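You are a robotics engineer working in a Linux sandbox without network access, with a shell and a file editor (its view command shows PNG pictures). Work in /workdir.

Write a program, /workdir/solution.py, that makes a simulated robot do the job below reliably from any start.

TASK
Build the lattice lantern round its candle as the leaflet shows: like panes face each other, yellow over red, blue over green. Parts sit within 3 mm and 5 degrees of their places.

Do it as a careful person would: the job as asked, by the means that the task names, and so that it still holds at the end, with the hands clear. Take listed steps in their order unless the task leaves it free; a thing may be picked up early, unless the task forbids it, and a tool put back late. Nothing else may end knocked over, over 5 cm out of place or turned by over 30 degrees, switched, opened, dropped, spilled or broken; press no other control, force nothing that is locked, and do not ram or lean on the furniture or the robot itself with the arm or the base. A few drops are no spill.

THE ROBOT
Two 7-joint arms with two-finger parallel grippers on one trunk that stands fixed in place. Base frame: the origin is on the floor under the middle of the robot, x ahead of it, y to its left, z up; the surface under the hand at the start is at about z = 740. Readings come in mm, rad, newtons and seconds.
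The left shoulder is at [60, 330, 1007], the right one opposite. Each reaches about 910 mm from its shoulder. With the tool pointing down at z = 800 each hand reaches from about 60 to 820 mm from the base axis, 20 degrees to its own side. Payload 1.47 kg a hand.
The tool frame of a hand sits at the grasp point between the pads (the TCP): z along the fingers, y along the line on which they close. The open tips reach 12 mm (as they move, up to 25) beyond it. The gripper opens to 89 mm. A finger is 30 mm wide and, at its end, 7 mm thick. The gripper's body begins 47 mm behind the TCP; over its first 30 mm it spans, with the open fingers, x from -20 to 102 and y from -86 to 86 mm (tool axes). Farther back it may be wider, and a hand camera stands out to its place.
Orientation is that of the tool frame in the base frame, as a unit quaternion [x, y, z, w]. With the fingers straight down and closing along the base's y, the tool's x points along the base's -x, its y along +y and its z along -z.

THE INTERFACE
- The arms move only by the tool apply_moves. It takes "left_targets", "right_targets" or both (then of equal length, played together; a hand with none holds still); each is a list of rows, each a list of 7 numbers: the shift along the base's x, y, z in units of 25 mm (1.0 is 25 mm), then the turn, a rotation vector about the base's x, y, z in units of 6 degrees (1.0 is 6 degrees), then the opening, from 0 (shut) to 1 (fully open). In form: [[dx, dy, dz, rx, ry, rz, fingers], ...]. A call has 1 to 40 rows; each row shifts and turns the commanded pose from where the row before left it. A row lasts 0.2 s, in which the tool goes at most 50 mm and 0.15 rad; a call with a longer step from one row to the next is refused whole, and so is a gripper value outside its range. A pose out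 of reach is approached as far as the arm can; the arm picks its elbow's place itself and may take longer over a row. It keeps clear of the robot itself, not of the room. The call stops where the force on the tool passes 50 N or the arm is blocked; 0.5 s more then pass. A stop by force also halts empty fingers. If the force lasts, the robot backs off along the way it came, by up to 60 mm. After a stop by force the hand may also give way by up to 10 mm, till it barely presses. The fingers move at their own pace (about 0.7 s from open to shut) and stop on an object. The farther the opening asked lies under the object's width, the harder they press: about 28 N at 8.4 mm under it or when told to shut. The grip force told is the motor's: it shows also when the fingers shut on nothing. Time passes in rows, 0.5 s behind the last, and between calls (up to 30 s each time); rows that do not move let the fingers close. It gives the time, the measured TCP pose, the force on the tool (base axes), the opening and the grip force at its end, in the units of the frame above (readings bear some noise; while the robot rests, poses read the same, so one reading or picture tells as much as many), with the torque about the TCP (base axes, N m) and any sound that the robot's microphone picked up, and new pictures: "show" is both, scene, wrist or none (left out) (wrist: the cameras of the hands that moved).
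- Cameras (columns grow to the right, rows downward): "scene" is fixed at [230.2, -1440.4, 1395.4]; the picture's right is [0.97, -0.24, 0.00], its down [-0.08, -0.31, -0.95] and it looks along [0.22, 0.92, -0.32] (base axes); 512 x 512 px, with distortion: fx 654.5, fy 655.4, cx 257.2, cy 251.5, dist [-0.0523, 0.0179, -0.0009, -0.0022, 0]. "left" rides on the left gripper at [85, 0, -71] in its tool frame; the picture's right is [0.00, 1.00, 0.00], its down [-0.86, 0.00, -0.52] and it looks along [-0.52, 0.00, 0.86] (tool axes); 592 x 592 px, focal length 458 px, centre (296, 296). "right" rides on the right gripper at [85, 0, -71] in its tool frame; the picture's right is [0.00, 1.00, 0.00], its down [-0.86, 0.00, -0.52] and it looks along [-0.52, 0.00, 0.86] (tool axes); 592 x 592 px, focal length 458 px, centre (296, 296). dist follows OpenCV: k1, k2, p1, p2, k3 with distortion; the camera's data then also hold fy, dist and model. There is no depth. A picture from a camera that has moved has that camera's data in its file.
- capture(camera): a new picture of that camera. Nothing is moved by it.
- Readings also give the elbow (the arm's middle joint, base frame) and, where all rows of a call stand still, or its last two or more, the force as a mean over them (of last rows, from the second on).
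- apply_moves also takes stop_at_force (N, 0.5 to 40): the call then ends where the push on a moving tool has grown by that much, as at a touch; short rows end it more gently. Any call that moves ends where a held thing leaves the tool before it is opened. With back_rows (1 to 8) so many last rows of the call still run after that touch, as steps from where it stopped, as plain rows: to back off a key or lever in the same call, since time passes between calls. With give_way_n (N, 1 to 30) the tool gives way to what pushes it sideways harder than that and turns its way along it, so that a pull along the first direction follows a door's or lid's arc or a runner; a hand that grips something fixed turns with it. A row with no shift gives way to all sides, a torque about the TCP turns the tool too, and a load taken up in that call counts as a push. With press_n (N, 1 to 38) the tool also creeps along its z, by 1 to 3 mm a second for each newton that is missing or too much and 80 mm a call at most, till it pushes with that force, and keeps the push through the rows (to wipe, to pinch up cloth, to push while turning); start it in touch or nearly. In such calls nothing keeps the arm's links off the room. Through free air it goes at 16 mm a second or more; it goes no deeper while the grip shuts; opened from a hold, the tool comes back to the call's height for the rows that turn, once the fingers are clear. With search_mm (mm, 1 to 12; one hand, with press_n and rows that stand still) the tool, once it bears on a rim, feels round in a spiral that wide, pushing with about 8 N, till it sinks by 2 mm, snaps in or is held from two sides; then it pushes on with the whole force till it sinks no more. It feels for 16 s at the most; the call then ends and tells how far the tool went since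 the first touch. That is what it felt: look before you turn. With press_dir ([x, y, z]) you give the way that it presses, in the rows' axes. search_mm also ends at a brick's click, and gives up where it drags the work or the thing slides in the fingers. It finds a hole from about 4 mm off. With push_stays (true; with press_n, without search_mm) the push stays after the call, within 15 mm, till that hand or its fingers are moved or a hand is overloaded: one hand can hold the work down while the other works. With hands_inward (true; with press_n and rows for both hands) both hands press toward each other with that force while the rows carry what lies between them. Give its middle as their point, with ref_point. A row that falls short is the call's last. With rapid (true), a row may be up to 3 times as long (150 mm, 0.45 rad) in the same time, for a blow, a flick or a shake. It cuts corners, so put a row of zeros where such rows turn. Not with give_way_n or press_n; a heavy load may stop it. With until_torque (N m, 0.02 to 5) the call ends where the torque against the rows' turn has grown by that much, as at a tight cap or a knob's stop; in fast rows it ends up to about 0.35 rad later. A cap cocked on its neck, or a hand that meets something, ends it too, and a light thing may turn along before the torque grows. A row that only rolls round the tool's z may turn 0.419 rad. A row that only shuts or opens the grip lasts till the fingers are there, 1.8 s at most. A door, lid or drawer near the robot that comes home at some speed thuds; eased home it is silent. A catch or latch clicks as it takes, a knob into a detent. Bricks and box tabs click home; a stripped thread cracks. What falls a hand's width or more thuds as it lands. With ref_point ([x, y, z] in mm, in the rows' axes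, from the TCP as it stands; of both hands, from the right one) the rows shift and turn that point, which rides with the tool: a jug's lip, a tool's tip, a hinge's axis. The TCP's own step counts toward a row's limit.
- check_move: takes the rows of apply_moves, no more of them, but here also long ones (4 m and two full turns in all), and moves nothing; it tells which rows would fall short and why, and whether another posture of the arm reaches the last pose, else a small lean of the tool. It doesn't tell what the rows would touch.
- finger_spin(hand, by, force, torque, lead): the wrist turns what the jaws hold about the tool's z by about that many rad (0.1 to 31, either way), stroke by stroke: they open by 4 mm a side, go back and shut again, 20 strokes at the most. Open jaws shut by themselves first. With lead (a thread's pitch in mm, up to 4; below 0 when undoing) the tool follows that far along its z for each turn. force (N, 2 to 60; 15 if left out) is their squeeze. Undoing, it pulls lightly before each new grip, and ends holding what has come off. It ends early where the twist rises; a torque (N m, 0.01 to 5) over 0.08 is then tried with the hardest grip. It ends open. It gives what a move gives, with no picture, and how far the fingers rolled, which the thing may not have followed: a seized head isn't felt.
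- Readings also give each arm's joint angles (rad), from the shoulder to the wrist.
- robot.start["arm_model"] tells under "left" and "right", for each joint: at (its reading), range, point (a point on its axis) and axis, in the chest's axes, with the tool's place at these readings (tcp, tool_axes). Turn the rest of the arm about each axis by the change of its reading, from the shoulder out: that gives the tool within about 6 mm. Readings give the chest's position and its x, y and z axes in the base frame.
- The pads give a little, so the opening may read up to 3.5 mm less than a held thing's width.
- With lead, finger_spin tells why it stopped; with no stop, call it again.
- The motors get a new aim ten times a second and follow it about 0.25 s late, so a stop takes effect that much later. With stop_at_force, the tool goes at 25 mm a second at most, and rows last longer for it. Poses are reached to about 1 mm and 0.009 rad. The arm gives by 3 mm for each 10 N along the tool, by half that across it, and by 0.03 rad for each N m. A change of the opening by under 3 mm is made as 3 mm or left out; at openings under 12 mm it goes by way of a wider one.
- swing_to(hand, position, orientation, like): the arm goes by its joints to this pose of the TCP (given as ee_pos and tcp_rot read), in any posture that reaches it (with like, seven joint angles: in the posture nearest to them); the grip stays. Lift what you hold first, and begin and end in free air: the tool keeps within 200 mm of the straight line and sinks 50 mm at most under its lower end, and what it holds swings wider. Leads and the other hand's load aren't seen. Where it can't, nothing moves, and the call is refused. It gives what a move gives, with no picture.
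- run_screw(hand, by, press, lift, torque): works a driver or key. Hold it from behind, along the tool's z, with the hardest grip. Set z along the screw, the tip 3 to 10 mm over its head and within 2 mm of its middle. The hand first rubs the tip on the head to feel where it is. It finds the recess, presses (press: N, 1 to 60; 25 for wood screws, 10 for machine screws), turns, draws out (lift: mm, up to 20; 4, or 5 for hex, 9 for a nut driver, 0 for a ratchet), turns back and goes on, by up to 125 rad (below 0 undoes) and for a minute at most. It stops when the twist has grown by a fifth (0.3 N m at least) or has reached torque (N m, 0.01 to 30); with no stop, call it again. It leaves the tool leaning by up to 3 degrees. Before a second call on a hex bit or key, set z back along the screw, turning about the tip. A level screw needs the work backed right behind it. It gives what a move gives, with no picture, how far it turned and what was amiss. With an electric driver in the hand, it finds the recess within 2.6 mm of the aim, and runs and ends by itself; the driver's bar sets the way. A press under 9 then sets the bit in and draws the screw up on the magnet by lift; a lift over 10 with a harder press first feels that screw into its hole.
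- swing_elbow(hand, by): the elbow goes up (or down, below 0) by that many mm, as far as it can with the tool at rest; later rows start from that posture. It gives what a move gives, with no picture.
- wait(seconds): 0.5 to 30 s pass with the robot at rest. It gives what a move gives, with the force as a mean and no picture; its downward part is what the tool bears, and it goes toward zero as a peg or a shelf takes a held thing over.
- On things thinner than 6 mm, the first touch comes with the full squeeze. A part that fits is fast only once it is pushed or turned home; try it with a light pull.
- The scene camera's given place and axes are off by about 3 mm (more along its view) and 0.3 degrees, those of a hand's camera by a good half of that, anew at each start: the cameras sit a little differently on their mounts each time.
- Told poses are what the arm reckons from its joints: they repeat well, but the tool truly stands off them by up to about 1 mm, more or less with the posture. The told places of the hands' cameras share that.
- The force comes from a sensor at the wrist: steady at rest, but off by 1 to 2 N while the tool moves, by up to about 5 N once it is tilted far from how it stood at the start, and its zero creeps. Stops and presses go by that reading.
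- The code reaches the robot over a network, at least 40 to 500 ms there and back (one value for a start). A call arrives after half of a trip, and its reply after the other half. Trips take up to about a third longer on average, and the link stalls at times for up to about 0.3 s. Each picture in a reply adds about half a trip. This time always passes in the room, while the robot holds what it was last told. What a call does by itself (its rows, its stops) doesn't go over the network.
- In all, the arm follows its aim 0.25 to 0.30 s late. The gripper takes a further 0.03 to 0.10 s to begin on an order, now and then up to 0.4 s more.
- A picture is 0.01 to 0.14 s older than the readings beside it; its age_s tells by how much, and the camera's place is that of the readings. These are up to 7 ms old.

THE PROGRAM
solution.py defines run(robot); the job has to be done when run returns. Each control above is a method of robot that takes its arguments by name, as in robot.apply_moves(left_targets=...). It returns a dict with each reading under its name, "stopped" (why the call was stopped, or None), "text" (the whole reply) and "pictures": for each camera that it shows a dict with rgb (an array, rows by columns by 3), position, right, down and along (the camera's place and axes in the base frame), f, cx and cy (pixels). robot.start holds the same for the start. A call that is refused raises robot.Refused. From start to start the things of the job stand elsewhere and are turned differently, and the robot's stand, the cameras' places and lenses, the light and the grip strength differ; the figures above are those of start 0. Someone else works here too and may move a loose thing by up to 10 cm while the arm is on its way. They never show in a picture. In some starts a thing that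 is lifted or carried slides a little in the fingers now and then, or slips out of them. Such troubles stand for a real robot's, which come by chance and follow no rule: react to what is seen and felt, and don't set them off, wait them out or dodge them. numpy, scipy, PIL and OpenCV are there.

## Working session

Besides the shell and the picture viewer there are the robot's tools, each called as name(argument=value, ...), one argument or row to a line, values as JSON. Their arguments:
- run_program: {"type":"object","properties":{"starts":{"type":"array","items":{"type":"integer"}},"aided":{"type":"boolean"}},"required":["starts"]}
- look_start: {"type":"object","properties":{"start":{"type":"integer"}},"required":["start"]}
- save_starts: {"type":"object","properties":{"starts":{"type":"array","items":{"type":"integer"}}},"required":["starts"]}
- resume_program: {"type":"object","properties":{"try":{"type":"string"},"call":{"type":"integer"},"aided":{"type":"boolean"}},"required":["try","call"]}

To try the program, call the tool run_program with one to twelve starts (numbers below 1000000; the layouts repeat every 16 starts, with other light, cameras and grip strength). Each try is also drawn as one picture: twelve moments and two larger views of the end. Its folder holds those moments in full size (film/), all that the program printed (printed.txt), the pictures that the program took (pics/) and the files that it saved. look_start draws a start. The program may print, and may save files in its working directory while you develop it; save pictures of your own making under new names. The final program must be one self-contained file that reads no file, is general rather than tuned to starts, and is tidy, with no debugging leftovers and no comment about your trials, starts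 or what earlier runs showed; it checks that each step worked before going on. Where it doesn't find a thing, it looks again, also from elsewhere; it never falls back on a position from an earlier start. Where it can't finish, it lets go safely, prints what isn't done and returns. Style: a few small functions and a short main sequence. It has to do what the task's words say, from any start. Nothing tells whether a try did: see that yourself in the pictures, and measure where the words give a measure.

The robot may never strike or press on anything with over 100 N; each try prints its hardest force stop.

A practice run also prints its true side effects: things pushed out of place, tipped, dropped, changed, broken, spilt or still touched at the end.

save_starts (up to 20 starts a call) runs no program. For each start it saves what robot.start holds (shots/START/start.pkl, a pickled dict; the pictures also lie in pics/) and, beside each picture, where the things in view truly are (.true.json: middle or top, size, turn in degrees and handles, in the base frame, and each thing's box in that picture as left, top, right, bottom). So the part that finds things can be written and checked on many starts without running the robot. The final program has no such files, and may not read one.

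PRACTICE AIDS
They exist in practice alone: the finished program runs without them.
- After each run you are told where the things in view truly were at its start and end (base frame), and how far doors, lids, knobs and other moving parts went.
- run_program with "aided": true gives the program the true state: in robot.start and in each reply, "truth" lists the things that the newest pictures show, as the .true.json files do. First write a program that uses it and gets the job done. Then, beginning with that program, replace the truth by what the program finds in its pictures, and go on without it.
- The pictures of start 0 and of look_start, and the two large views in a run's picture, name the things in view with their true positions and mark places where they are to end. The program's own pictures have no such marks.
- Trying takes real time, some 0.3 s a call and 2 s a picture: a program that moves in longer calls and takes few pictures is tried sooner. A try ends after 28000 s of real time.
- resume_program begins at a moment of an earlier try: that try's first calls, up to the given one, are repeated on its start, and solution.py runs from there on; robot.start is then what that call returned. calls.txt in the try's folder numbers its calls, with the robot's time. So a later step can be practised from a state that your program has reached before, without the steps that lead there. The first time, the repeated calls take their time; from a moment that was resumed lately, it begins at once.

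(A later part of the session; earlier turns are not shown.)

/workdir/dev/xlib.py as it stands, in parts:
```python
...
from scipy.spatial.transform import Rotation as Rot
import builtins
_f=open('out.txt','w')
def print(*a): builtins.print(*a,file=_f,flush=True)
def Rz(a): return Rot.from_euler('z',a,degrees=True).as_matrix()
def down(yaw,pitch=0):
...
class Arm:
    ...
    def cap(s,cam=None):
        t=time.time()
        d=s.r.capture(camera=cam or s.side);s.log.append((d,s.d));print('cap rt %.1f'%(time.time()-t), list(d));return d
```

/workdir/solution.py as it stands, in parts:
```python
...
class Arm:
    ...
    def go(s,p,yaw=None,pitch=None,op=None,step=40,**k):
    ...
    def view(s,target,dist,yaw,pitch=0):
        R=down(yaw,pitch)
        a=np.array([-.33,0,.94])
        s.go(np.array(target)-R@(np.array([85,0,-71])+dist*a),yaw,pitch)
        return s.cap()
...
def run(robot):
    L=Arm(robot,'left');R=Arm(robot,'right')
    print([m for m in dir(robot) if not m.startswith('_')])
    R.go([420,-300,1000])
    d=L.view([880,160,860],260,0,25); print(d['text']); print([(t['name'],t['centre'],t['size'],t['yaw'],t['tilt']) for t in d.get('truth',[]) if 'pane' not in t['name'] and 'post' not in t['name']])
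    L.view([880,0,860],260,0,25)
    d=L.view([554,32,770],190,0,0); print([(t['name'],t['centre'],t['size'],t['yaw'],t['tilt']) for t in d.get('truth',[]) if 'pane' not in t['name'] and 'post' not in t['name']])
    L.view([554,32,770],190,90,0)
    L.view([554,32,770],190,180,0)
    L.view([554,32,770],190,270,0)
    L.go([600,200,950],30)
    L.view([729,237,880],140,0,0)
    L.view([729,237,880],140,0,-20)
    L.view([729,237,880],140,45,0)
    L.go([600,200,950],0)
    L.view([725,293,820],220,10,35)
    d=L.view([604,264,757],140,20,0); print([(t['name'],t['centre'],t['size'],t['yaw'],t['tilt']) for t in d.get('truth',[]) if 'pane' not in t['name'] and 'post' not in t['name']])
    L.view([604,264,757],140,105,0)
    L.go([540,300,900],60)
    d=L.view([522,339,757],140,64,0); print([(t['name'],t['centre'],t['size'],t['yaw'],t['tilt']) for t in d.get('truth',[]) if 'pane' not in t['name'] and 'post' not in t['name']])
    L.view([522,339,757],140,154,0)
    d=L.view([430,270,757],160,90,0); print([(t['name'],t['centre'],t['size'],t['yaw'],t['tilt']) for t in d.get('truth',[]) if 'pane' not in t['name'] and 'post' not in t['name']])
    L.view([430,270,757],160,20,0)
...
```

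run_program(
  starts=[0],
  aided=true,
)

```text
start 0: the program crashed; ended at 5 s after 3 calls; force stops 0; side effects: none; picture: runs/004_start0/film.png
truly, at the start (base frame, mm): lantern base middle [554.0, 32.0, 758.0], turned 178.0 degrees; grooved post middle [719.0, 405.0, 818.0], turned -87.0 degrees; grooved post middle [722.0, 349.0, 818.0], turned -87.0 degrees; grooved post middle [725.0, 293.0, 818.0], turned -87.0 degrees; grooved post middle [729.0, 237.0, 818.0], turned -87.0 degrees; red pane middle [655.0, -268.0, 774.0], turned -87.0 degrees; yellow pane middle [650.0, -158.0, 774.0], turned -87.0 degrees; cross rail middle [706.0, 185.0, 746.0], turned -166.0 degrees; green pane middle [730.0, -154.0, 774.0], turned -87.0 degrees; blue pane middle [695.0, -266.0, 774.0], turned -87.0 degrees; cross rail middle [522.0, 339.0, 757.0], turned -26.0 degrees; red pane middle [690.0, -156.0, 774.0], turned -87.0 degrees; yellow pane middle [735.0, -264.0, 774.0], turned -87.0 degrees; cross rail middle [604.0, 264.0, 757.0], turned -164.0 degrees; green pane middle [615.0, -269.0, 774.0], turned -87.0 degrees; blue pane middle [610.0, -159.0, 774.0], turned -87.0 degrees
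truly, at the end (base frame, mm): lantern base middle [554.0, 32.0, 758.0], turned 178.0 degrees; grooved post middle [719.0, 405.0, 818.0], turned -87.0 degrees; grooved post middle [722.0, 349.0, 818.0], turned -87.0 degrees; grooved post middle [725.0, 293.0, 818.0], turned -87.0 degrees; grooved post middle [729.0, 237.0, 818.0], turned -87.0 degrees; red pane middle [655.0, -268.0, 774.0], turned -87.0 degrees; yellow pane middle [650.0, -158.0, 774.0], turned -87.0 degrees; cross rail middle [706.0, 185.0, 746.0], turned -166.0 degrees; green pane middle [730.0, -154.0, 774.0], turned -87.0 degrees; blue pane middle [695.0, -266.0, 774.0], turned -87.0 degrees; cross rail middle [522.0, 339.0, 757.0], turned -26.0 degrees; red pane middle [690.0, -156.0, 774.0], turned -87.0 degrees; yellow pane middle [735.0, -264.0, 774.0], turned -87.0 degrees; cross rail middle [604.0, 264.0, 757.0], turned -164.0 degrees; green pane middle [615.0, -269.0, 774.0], turned -87.0 degrees; blue pane middle [610.0, -159.0, 774.0], turned -87.0 degrees
.0, 798.0]}, {'name': 'yellow pane', 'centre': [650.0, -158.0, 774.0], 'size': [69.0, 4.0, 48.0], 'yaw': -87.0, 'tilt': 0, 'foot_top_z': [750.0, 798.0]}, {'name': 'cross rail', 'centre': [706.0, 185.0, 746.0], 'size': [69.0, 12.0, 14.0], 'yaw': -166.0, 'tilt': 90, 'foot_top_z': [740.0, 752.0]}, {'name': 'green pane', 'centre': [730.0, -154.0, 774.0], 'size': [69.0, 4.0, 48.0], 'yaw': -87.0, 'tilt': 0, 'foot_top_z': [750.0, 798.0]}, {'name': 'blue pane', 'centre': [695.0, -266.0, 774.0], 'size': [69.0, 4.0, 48.0], 'yaw': -87.0, 'tilt': 0, 'foot_top_z': [750.0, 798.0]}, {'name': 'cross rail', 'centre': [522.0, 339.0, 757.0], 'size': [69.0, 12.0, 14.0], 'yaw': -26.0, 'tilt': 0, 'foot_top_z': [750.0, 764.0]}, {'name': 'red pane', 'centre':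 [690.0, -156.0, 774.0], 'size': [69.0, 4.0, 48.0], 'yaw': -87.0, 'tilt': 0, 'foot_top_z': [750.0, 798.0]}, {'name': 'yellow pane', 'centre': [735.0, -264.0, 774.0], 'size': [69.0, 4.0, 48.0], 'yaw': -87.0, 'tilt': 0, 'foot_top_z': [750.0, 798.0]}, {'name': 'cross rail', 'centre': [604.0, 264.0, 757.0], 'size': [69.0, 12.0, 14.0], 'yaw': -164.0, 'tilt': 0, 'foot_top_z': [750.0, 764.0]}, {'name': 'green pane', 'centre': [615.0, -269.0, 774.0], 'size': [69.0, 4.0, 48.0], 'yaw': -87.0, 'tilt': 0, 'foot_top_z': [750.0, 798.0]}, {'name': 'blue pane', 'centre': [610.0, -159.0, 774.0], 'size': [69.0, 4.0, 48.0], 'yaw': -87.0, 'tilt': 0, 'foot_top_z': [750.0, 798.0]}]
right n 5 p [ 419.4 -300.  1000.3] F [-0.2, -0.3, 0.0] op 88.8 0.0 q [1.173, -0.672, -0.873, 2.3, -0.51, 1.344, -2.597] None clk 1.6 rt 1.2
   err [-0.6  0.   0.3] [ 0.11 -0.11  0.11]
left n 10 p [ 806.1  159.5 1016.7] F [-0.1, 0.3, -0.1] op 88.8 0.0 q [0.391, 0.81, -0.281, 0.894, 0.12, 1.033, -2.944] None clk 4.6 rt 2.0
   err [ 0.11 -0.5  -0.12] [0.   0.18 0.  ]
Traceback (most recent call last):
  File "solution.py", line 42, in run
    d=L.view([880,160,860],260,0,25); print(d['text']); print(d.get('truth'))
  File "solution.py", line 33, in view
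    return s.cap()
           ~~~~~^^
  File "solution.py", line 36, in cap
    d=s.r.capture(camera=cam or s.side);s.log.append(d);print('cap rt %.1f'%(time.time()-t), d['clock']);return d
                                                                                             ~^^^^^^^^^
KeyError: 'clock'
```

```bash
cd /workdir; python3 - <<'E'
for f in ['solution.py','dev/xlib.py']:
    s=open(f).read()
    s=s.replace("s.log.append(d);print('cap rt %.1f'%(time.time()-t), d['clock'])","s.log.append((d,s.d));print('cap rt %.1f'%(time.time()-t), list(d))")
    s=s.replace("def Rz(a)","import builtins\n_f=open('out.txt','w')\ndef print(*a): builtins.print(*a,file=_f,flush=True)\ndef Rz(a)")
    s=s.replace("print(d.get('truth'))","print([(t['name'],t['centre'],t['size'],t['yaw'],t['tilt']) for t in d.get('truth',[]) if 'pane' not in t['name'] and 'post' not in t['name']])").replace("    print(robot.start.get('truth'))\n","")
    open(f,'w').write(s)
E
```

```text
(no output)
```

run_program(
  starts=[0],
  aided=true,
)

```text
start 0: the program crashed; ended at 28 s after 19 calls; force stops 0; side effects: none; picture: runs/005_start0/film.png
truly, at the start (base frame, mm): lantern base middle [554.0, 32.0, 758.0], turned 178.0 degrees; grooved post middle [719.0, 405.0, 818.0], turned -87.0 degrees; grooved post middle [722.0, 349.0, 818.0], turned -87.0 degrees; grooved post middle [725.0, 293.0, 818.0], turned -87.0 degrees; grooved post middle [729.0, 237.0, 818.0], turned -87.0 degrees; red pane middle [655.0, -268.0, 774.0], turned -87.0 degrees; yellow pane middle [650.0, -158.0, 774.0], turned -87.0 degrees; cross rail middle [706.0, 185.0, 746.0], turned -166.0 degrees; green pane middle [730.0, -154.0, 774.0], turned -87.0 degrees; blue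 pane middle [695.0, -266.0, 774.0], turned -87.0 degrees; cross rail middle [522.0, 339.0, 757.0], turned -26.0 degrees; red pane middle [690.0, -156.0, 774.0], turned -87.0 degrees; yellow pane middle [735.0, -264.0, 774.0], turned -87.0 degrees; cross rail middle [604.0, 264.0, 757.0], turned -164.0 degrees; green pane middle [615.0, -269.0, 774.0], turned -87.0 degrees; blue pane middle [610.0, -159.0, 774.0], turned -87.0 degrees
truly, at the end (base frame, mm): lantern base middle [554.0, 32.0, 758.0], turned 178.0 degrees; grooved post middle [719.0, 405.0, 818.0], turned -87.0 degrees; grooved post middle [722.0, 349.0, 818.0], turned -87.0 degrees; grooved post middle [725.0, 293.0, 818.0], turned -87.0 degrees; grooved post middle [729.0, 237.0, 818.0], turned -87.0 degrees; red pane middle [655.0, -268.0, 774.0], turned -87.0 degrees; yellow pane middle [650.0, -158.0, 774.0], turned -87.0 degrees; cross rail middle [706.0, 185.0, 746.0], turned -166.0 degrees; green pane middle [730.0, -154.0, 774.0], turned -87.0 degrees; blue pane middle [695.0, -266.0, 774.0], turned -87.0 degrees; cross rail middle [522.0, 339.0, 757.0], turned -26.0 degrees; red pane middle [690.0, -156.0, 774.0], turned -87.0 degrees; yellow pane middle [735.0, -264.0, 774.0], turned -87.0 degrees; cross rail middle [604.0, 264.0, 757.0], turned -164.0 degrees; green pane middle [615.0, -269.0, 774.0], turned -87.0 degrees; blue pane middle [610.0, -159.0, 774.0], turned -87.0 degrees
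Traceback (most recent call last):
  File "solution.py", line 53, in run
    L.view([729,237,880],140,45,0)
    ~~~~~~^^^^^^^^^^^^^^^^^^^^^^^^
  File "solution.py", line 35, in view
    s.go(np.array(target)-R@(np.array([85,0,-71])+dist*a),yaw,pitch)
    ~~~~^^^^^^^^^^^^^^^^^^^^^^^^^^^^^^^^^^^^^^^^^^^^^^^^^^^^^^^^^^^^
  File "solution.py", line 29, in go
    for i in range(0,n,40): d=s.call(rows[i:i+40],**k)
                              ~~~~~~^^^^^^^^^^^^^^^^^^
  File "solution.py", line 16, in call
    d=s.r.apply_moves(**{s.side+'_targets':[list(map(float,r)) for r in rows]},**k);s.upd(d)
Refused: row 1 steps farther than a row can; nothing moved
```

```bash
cd /workdir; d=$(ls -d runs/* | tail -1); echo $d; ls $d $d/pics | tr '\n' ' '; cut -c1-260 $d/out.txt | grep -v "^cap" | tail -110
```

```text
runs/005_start0
runs/005_start0: calls.txt film film.png out.txt pics printed.txt solution.py  runs/005_start0/pics: 000_left.json 000_left.png 000_right.json 000_right.png 000_scene.json 000_scene.png 003_left.json 003_left.png 006_left.json 006_left.png 008_left.json 008_left.png 011_left.json 011_left.png 013_left.json 013_left.png 016_left.json 016_left.png 020_left.json 020_left.png 022_left.json 022_left.png ['Refused', 'start']
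right n 5 p [ 419.4 -300.  1000.3] F [-0.2, -0.3, 0.0] op 88.8 0.0 q [1.173, -0.672, -0.873, 2.3, -0.51, 1.344, -2.597] None clk 1.6 rt 1.1
   err [-0.6  0.   0.3] [ 0.11 -0.11  0.11]
left n 10 p [ 806.1  159.5 1016.7] F [-0.1, 0.3, -0.1] op 88.8 0.0 q [0.391, 0.81, -0.281, 0.894, 0.12, 1.033, -2.944] None clk 4.6 rt 2.0
   err [ 0.11 -0.5  -0.12] [0.   0.18 0.  ]
taken
[('lantern base', [554.0, 32.0, 758.0], [128.0, 128.0, 37.0], 178.0, 0), ('cross rail', [706.0, 185.0, 746.0], [69.0, 12.0, 14.0], -166.0, 90), ('cross rail', [522.0, 339.0, 757.0], [69.0, 12.0, 14.0], -26.0, 0), ('cross rail', [604.0, 264.0, 757.0], [69.0, 12
left n 4 p [ 803.6   80.3 1016.6] F [-0.2, 0.0, 0.2] op 88.8 0.0 q [0.424, 1.065, -0.255, 0.431, 0.082, 1.241, -2.805] None clk 6.1 rt 1.0
   err [-2.39 80.3  -0.22] [ 0.   -0.07  0.  ]
left n 7 p [576.3  32.2 876.6] F [0.2, -0.1, 0.2] op 88.8 0.0 q [0.648, 0.51, -0.15, 1.621, 0.084, 1.014, -2.672] None clk 8.3 rt 1.5
   err [ 0.   0.2 -1. ] [ 0.   -0.23 -0.11]
[('lantern base', [554.0, 32.0, 758.0], [128.0, 128.0, 37.0], 178.0, 0), ('cross rail', [706.0, 185.0, 746.0], [69.0, 12.0, 14.0], -166.0, 90), ('cross rail', [522.0, 339.0, 757.0], [69.0, 12.0, 14.0], -26.0, 0), ('cross rail', [604.0, 264.0, 757.0], [69.0, 12
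left n 13 p [554.5  54.2 878.2] F [0.3, 0.0, 0.0] op 88.8 0.1 q [0.862, 0.435, -0.408, 1.77, 0.206, 0.974, -1.197] None clk 11.6 rt 2.2
   err [ 0.5 -0.1  0.6] [-0.32 -0.16  0.16]
left n 13 p [530.6  32.2 877.9] F [0.2, 0.2, -0.2] op 88.8 0.0 q [1.162, 0.469, -0.693, 1.803, 0.36, 0.993, 0.321] None clk 14.9 rt 2.2
   err [-1.1  0.2  0.3] [-0.34  0.   -0.11]
left n 13 p [553.9  10.  878. ] F [0.1, 0.2, -0.2] op 88.8 0.0 q [1.278, 0.681, -0.909, 1.628, 0.588, 1.126, 1.784] None clk 18.2 rt 2.2
   err [-0.1  0.3  0.4] [-0.24  0.08 -0.16]
left n 33 p [600.7 201.6 950.6] F [0.1, 0.1, -0.3] op 88.8 0.0 q [0.541, 0.312, -0.354, 1.71, 0.12, 1.136, -2.463] None clk 25.5 rt 4.5
   err [0.7 1.6 0.6] [-0.19 -0.17  0.13]
left n 5 p [751.5 234.1 941. ] F [0.1, 0.1, 0.0] op 88.8 0.1 q [0.188, 1.096, -0.222, 0.436, 0.195, 1.623, -3.0] None clk 27.3 rt 1.5
   err [-16.3  -2.9   0.4] [0.23 0.23 2.64]
left n 3 p [751.6 233.7 941.4] F [0.2, 0.1, -0.2] op 88.8 0.1 q [0.19, 1.094, -0.223, 0.438, 0.195, 1.621, -2.998] None clk 28.3 rt 0.6
   err [-34.59  -3.3   17.73] [  0.69 -19.88   2.57]
```

```bash
cd /workdir; python3 -c "
import json,numpy as np
L=np.array([60,330]);R=np.array([60,-330])
for s in range(16):
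    T=json.load(open(f'shots/{s}/pics/000_scene.true.json'))['things']
    g=lambda n,S:[int(np.linalg.norm(np.array(t['centre'][:2])-S)) for t in T if n in t['name']]
    P=np.array([t['centre'][:2] for t in T if 'pane' in t['name']]);Q=np.array([t['centre'][:2] for t in T if 'post' in t['name']])
    print(s,'base',T[0]['centre'][:2],g('base',L),g('base',R),'posts',Q.mean(0).round(),[t['yaw'] for t in T if 'post' in t['name']][0],max(g('post',L)),'panes',P.mean(0).round(),[t['yaw'] for t in T if 'pane' in t['name']][0],sorted(g('pane',R))[-4:],'rails',g('rail',L))
"
python3 - <<'E'
s=open('solution.py').read()
s=s.replace("""    L.view([729,237,880],140,0,0)
    L.view([729,237,880],140,0,-20)
    L.view([729,237,880],140,45,0)
""","""    L.view([725,293,880],140,5,20)
    L.go([650,293,950],180,0)
    L.view([725,293,880],140,180,0)
    L.view([725,293,880],140,180,-20)
    L.go([650,293,950],180,0)
""")
a=s.index("    d=L.view([880,160"); b=s.index("    L.go([600,200,950],30)")
s=s[:a]+s[b:]
open('solution.py','w').write(s)
from PIL import Image
im=Image.new('RGB',(1184,1184))
for i,n in enumerate(['003','006','008','011']):
    a=Image.open(f'runs/005_start0/pics/{n}_left.png')
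    im.paste(a.rotate(180) if i<2 else a,(i%2*592,i//2*592))
im.save('pics/a.jpg',quality=92)
E
```

```text
0 base [554.0, 32.0] [576] [612] posts [724. 321.] -87.0 675 panes [ 672. -212.] -87.0 [638, 653, 678, 692] rails [662, 462, 547]
1 base [613.0, 154.0] [580] [734] posts [610. 419.] -89.0 575 panes [ 584. -156.] -86.0 [560, 587, 600, 625] rails [352, 607, 382]
2 base [631.0, -22.0] [670] [648] posts [728. 279.] -90.0 681 panes [ 666. -269.] -88.0 [628, 634, 668, 674] rails [602, 403, 526]
3 base [645.0, -8.0] [675] [667] posts [722. 265.] -90.0 678 panes [ 686. -340.] -100.0 [639, 656, 679, 694] rails [508, 612, 434]
4 base [494.0, 140.0] [473] [639] posts [636. 463.] -84.0 608 panes [ 584. -103.] -90.0 [577, 608, 612, 648] rails [408, 374, 358]
5 base [513.0, -13.0] [568] [552] posts [622. 265.] -90.0 581 panes [ 595. -276.] -92.0 [553, 567, 593, 606] rails [386, 495, 299]
6 base [613.0, -39.0] [664] [624] posts [622. 215.] -90.0 596 panes [ 576. -392.] -94.0 [539, 544, 579, 584] rails [379, 426, 428]
7 base [614.0, -29.0] [660] [630] posts [666. 227.] -90.0 634 panes [ 646. -382.] -85.0 [601, 619, 641, 658] rails [415, 467, 356]
8 base [585.0, 66.0] [587] [657] posts [761. 338.] -87.0 709 panes [ 726. -227.] -102.0 [678, 713, 714, 750] rails [618, 547, 448]
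9 base [714.0, 40.0] [715] [751] posts [722. 315.] -90.0 669 panes [ 674. -230.] -92.0 [633, 654, 673, 692] rails [467, 702, 483]
10 base [684.0, -9.0] [710] [701] posts [722. 265.] -90.0 678 panes [ 685. -274.] -75.0 [640, 659, 680, 697] rails [464, 514, 397]
11 base [611.0, 30.0] [627] [658] posts [726. 334.] -87.0 675 panes [ 681. -246.] -97.0 [634, 661, 674, 699] rails [463, 545, 400]
12 base [494.0, 103.0] [489] [613] posts [622. 415.] -90.0 586 panes [ 582. -173.] -93.0 [548, 584, 587, 620] rails [378, 532, 367]
13 base [468.0, -24.0] [540] [510] posts [622. 264.] -87.0 586 panes [ 585. -285.] -89.0 [546, 553, 586, 592] rails [367, 441, 323]
14 base [483.0, 26.0] [520] [552] posts [622. 315.] -90.0 570 panes [ 584. -262.] -94.0 [540, 560, 580, 598] rails [491, 317, 363]
15 base [583.0, 12.0] [612] [624] posts [673. 314.] -93.0 620 panes [ 618. -266.] -92.0 [576, 591, 616, 629] rails [422, 439, 516]
```

View /workdir/pics/a.jpg

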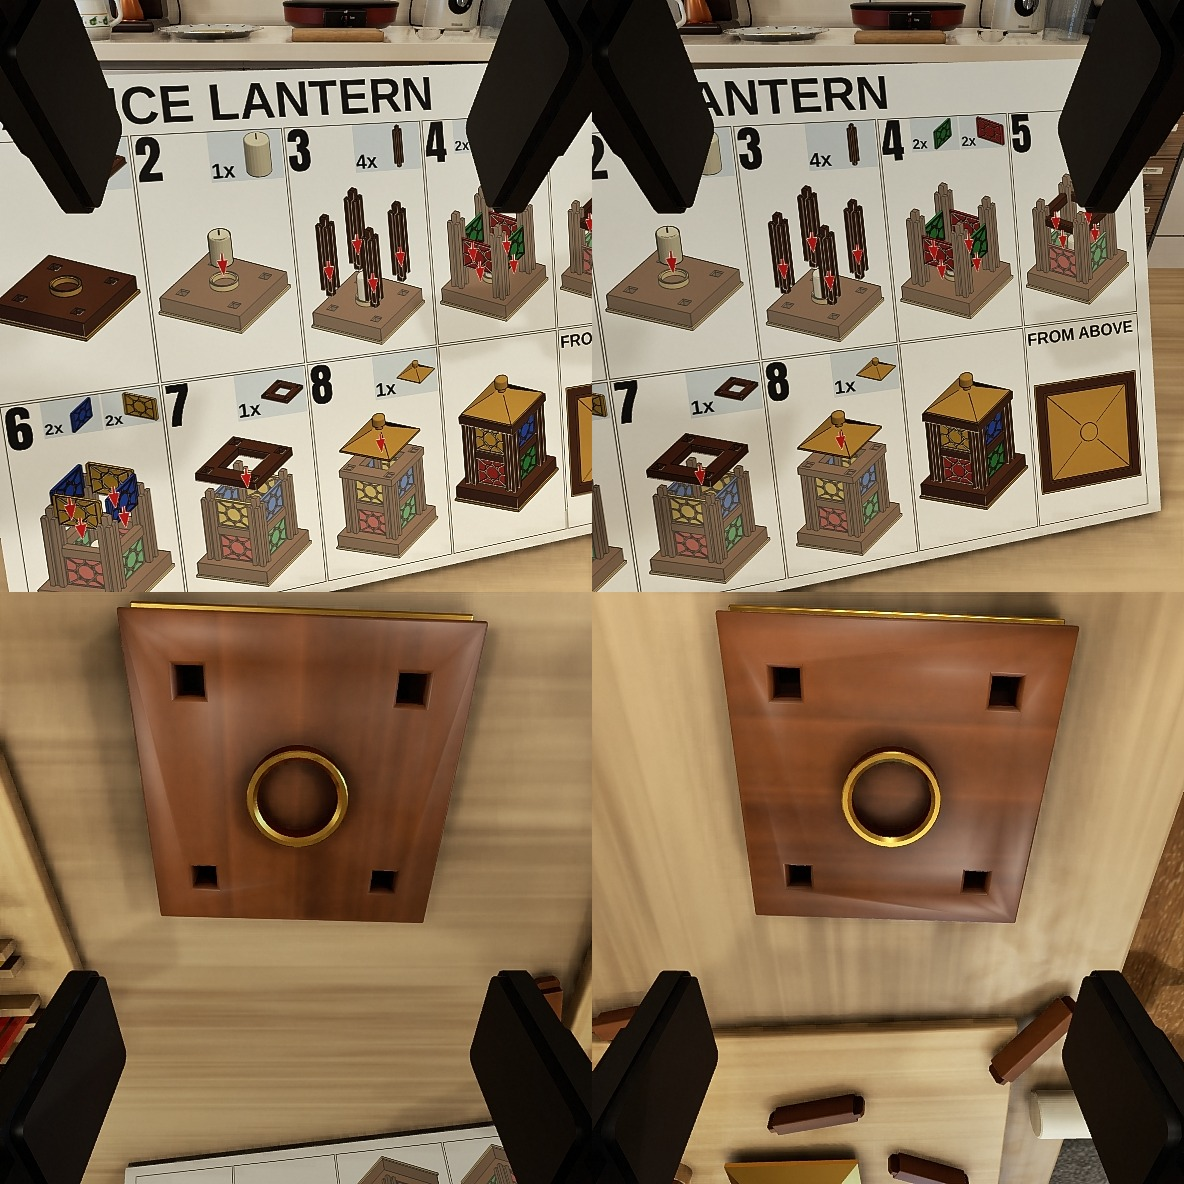

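run_program(
  starts=[0],
  aided=true,
)

```text
start 0: the program ran to its end; ended at 81 s after 61 calls; force stops 0; side effects: none; picture: runs/006_start0/film.png
truly, at the start (base frame, mm): lantern base middle [554.0, 32.0, 758.0], turned 178.0 degrees; grooved post middle [719.0, 405.0, 818.0], turned -87.0 degrees; grooved post middle [722.0, 349.0, 818.0], turned -87.0 degrees; grooved post middle [725.0, 293.0, 818.0], turned -87.0 degrees; grooved post middle [729.0, 237.0, 818.0], turned -87.0 degrees; red pane middle [655.0, -268.0, 774.0], turned -87.0 degrees; yellow pane middle [650.0, -158.0, 774.0], turned -87.0 degrees; cross rail middle [706.0, 185.0, 746.0], turned -166.0 degrees; green pane middle [730.0, -154.0, 774.0], turned -87.0 degrees; blue pane middle [695.0, -266.0, 774.0], turned -87.0 degrees; cross rail middle [522.0, 339.0, 757.0], turned -26.0 degrees; red pane middle [690.0, -156.0, 774.0], turned -87.0 degrees; yellow pane middle [735.0, -264.0, 774.0], turned -87.0 degrees; cross rail middle [604.0, 264.0, 757.0], turned -164.0 degrees; green pane middle [615.0, -269.0, 774.0], turned -87.0 degrees; blue pane middle [610.0, -159.0, 774.0], turned -87.0 degrees
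truly, at the end (base frame, mm): lantern base middle [554.0, 32.0, 758.0], turned 178.0 degrees; grooved post middle [719.0, 405.0, 818.0], turned -87.0 degrees; grooved post middle [722.0, 349.0, 818.0], turned -87.0 degrees; grooved post middle [725.0, 293.0, 818.0], turned -87.0 degrees; grooved post middle [729.0, 237.0, 818.0], turned -87.0 degrees; red pane middle [655.0, -268.0, 774.0], turned -87.0 degrees; yellow pane middle [650.0, -158.0, 774.0], turned -87.0 degrees; cross rail middle [706.0, 185.0, 746.0], turned -166.0 degrees; green pane middle [730.0, -154.0, 774.0], turned -87.0 degrees; blue pane middle [695.0, -266.0, 774.0], turned -87.0 degrees; cross rail middle [522.0, 339.0, 757.0], turned -26.0 degrees; red pane middle [690.0, -156.0, 774.0], turned -87.0 degrees; yellow pane middle [735.0, -264.0, 774.0], turned -87.0 degrees; cross rail middle [604.0, 264.0, 757.0], turned -164.0 degrees; green pane middle [615.0, -269.0, 774.0], turned -87.0 degrees; blue pane middle [610.0, -159.0, 774.0], turned -87.0 degrees
```

```bash
cd /workdir; d=runs/006_start0; ls $d/pics/*.png | xargs -n1 basename | tr '\n' ' '; grep -v "^cap" $d/out.txt | grep -v "^\[(" | cut -c1-200| tail -42; grep "^\[(" $d/out.txt | grep -oE "'[a-z ]+'" | sort | uniq -c
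cat > dev/mont.py <<'E'
import sys
from PIL import Image, ImageDraw
# usage: mont.py out cols size files...
out,cols,size=sys.argv[1],int(sys.argv[2]),int(sys.argv[3]);fs=sys.argv[4:]
im=Image.new('RGB',(cols*size,((len(fs)-1)//cols+1)*size))
for i,f in enumerate(fs):
    a=Image.open(f).convert('RGB').resize((size,size),Image.LANCZOS);ImageDraw.Draw(a).text((3,3),f.split('/')[-1],fill=(0,255,255))
    im.paste(a,(i%cols*size,i//cols*size))
im.save(out,quality=92)
E
python3 dev/mont.py pics/a.jpg 3 592 $(ls $d/pics/*left.png | sed -n 2,7p);python3 dev/mont.py pics/b.jpg 3 592 $(ls $d/pics/*left.png | sed -n 8,12p) $(ls $d/pics/*scene.png | tail -1); python3 dev/mont.py pics/c.jpg 3 592 $(ls $d/pics/*right.png | sed -n '2,5p;8,9p')
```

```text
000_left.png 000_right.png 000_scene.png 005_left.png 009_left.png 011_left.png 017_left.png 019_left.png 022_left.png 025_left.png 028_left.png 030_left.png 033_left.png 036_left.png 040_right.png 042_right.png 045_right.png 047_right.png 052_right.png 055_right.png 059_right.png 062_right.png 063_scene.png    err [-0.6 -0.9  1.4] [0.   0.23 0.  ]
right n 1 p [ 479.4 -200.9  901.4] F [-0.1, -0.3, 0.4] op 60.1 0.2 q [1.869, -0.377, -1.496, 2.241, -0.456, 0.984, -2.496] None clk 65.2 rt 0.9
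   err [0. 0. 0.] [0.   0.23 0.  ]
right n 3 p [ 479.3 -200.9  901.4] F [0.0, 0.0, 0.4] op 60.1 0.0 q [1.869, -0.377, -1.496, 2.241, -0.456, 0.984, -2.496] None clk 66.4 rt 0.9
right n 1 p [ 479.2 -200.9  901.3] F [0.0, -0.1, 0.1] op 40.0 0.1 q [1.857, -0.375, -1.482, 2.248, -0.463, 0.976, -2.491] None clk 67.8 rt 1.1
   err [-0.1  0.  -0.1] [-0.11 -0.34  0.  ]
right n 3 p [ 479.2 -200.9  901.3] F [-0.3, -0.2, 0.0] op 40.0 0.0 q [1.857, -0.375, -1.482, 2.248, -0.463, 0.976, -2.491] None clk 69.1 rt 0.9
right n 1 p [ 479.4 -201.1  901.4] F [0.3, 0.0, 0.0] op 20.0 0.1 q [1.869, -0.377, -1.496, 2.241, -0.456, 0.984, -2.496] None clk 70.0 rt 0.9
   err [ 0.2 -0.2  0.1] [0.   0.23 0.  ]
right n 3 p [ 479.3 -200.9  901.3] F [0.2, -0.2, -0.2] op 20.0 0.1 q [1.869, -0.377, -1.496, 2.241, -0.456, 0.984, -2.496] None clk 71.2 rt 1.1
right n 1 p [ 479.3 -200.9  901.3] F [-0.1, 0.1, -0.2] op 0.0 22.6 q [1.869, -0.377, -1.496, 2.241, -0.456, 0.984, -2.496] None clk 72.7 rt 1.1
   err [0. 0. 0.] [0.   0.23 0.  ]
right n 3 p [ 479.3 -200.9  901.3] F [0.1, 0.1, 0.0] op 0.0 22.6 q [1.869, -0.377, -1.496, 2.241, -0.456, 0.984, -2.496] None clk 73.9 rt 0.9
right n 1 p [ 479.3 -200.9  901.3] F [0.1, 0.1, 0.0] op 0.0 23.2 q [1.869, -0.377, -1.496, 2.241, -0.456, 0.984, -2.496] None clk 74.9 rt 0.6
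right n 1 p [ 480.3 -201.4  901.3] F [-0.2, -0.3, 0.4] op 0.0 23.4 q [1.874, -0.377, -1.503, 2.238, -0.456, 0.984, -2.498] None clk 75.7 rt 0.6
right n 1 p [ 480.3 -201.3  901.2] F [-0.1, 0.0, 0.3] op 0.0 22.9 q [1.874, -0.377, -1.501, 2.239, -0.456, 0.984, -2.498] None clk 76.5 rt 0.6
right n 1 p [ 480.3 -201.3  901.2] F [0.1, -0.2, 0.3] op 0.0 23.3 q [1.874, -0.377, -1.501, 2.238, -0.456, 0.984, -2.498] None clk 77.3 rt 0.6
right n 1 p [ 480.3 -201.3  901.2] F [-0.1, -0.2, 0.4] op 0.0 22.2 q [1.874, -0.377, -1.501, 2.238, -0.456, 0.984, -2.498] None clk 78.2 rt 0.6
clock: 78.2
left_ee_pos: [399.4, 400.1, 1000.2]
left_tcp_rot: [-0.256, 0.967, -0.001, 0.003]
left_contact_force: [0.2, -0.1, -0.2]
left_torque: [0.02, 0.02, 0.0]
left_opening: 88.8
left_grasp_force: 0.1
left_joint angles: [0.271, -0.489, -0.403, 2.37, -0.195, 1.227, -2.648]
left_elbow: [-25.9, 375.0, 1288.0]
right_ee_pos: [480.3, -201.3, 901.2]
right_tcp_rot: [0.0, 1.0, 0.0, -0.002]
right_contact_force: [-0.1, -0.2, 0.4]
right_torque: [0.03, -0.01, 0.0]
right_opening: 0.0
right_grasp_force: 22.2
right_joint angles: [1.874, -0.377, -1.501, 2.238, -0.456, 0.984, -2.498]
right_elbow: [140.8, -414.1, 1280.9]
right joints allow a turn about the tool's z of: [5.76, -0.873]
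chest position: [-0.1, -0.0, 1006.9]
chest axes: [[1.0, 0.0, 0.0], [0.0, 1.0, 0.0], [0.0, 0.0, 1.0]]
right n 1 p [ 480.3 -201.3  901.2] F [0.1, -0.1, 0.1] op 0.0 22.8 q [1.874, -0.377, -1.501, 2.238, -0.456, 0.984, -2.498] None clk 79.0 rt 0.6
right n 1 p [ 480.3 -201.3  901.2] F [0.2, -0.1, 0.1] op 0.0 22.7 q [1.874, -0.377, -1.501, 2.238, -0.456, 0.984, -2.498] None clk 79.8 rt 0.6
right n 1 p [ 480.3 -201.3  901.2] F [0.0, -0.5, 0.2] op 0.0 23.4 q [1.874, -0.377, -1.501, 2.238, -0.456, 0.984, -2.498] None clk 80.6 rt 0.8
right hand would fall short: row 1 (row 1: joint 1 at its end (1 is at the shoulder); short by 226.0 mm and 0.0 rad; no clear posture reaches the last pose from here)
     18 'cross rail'
      6 'lantern base'
```

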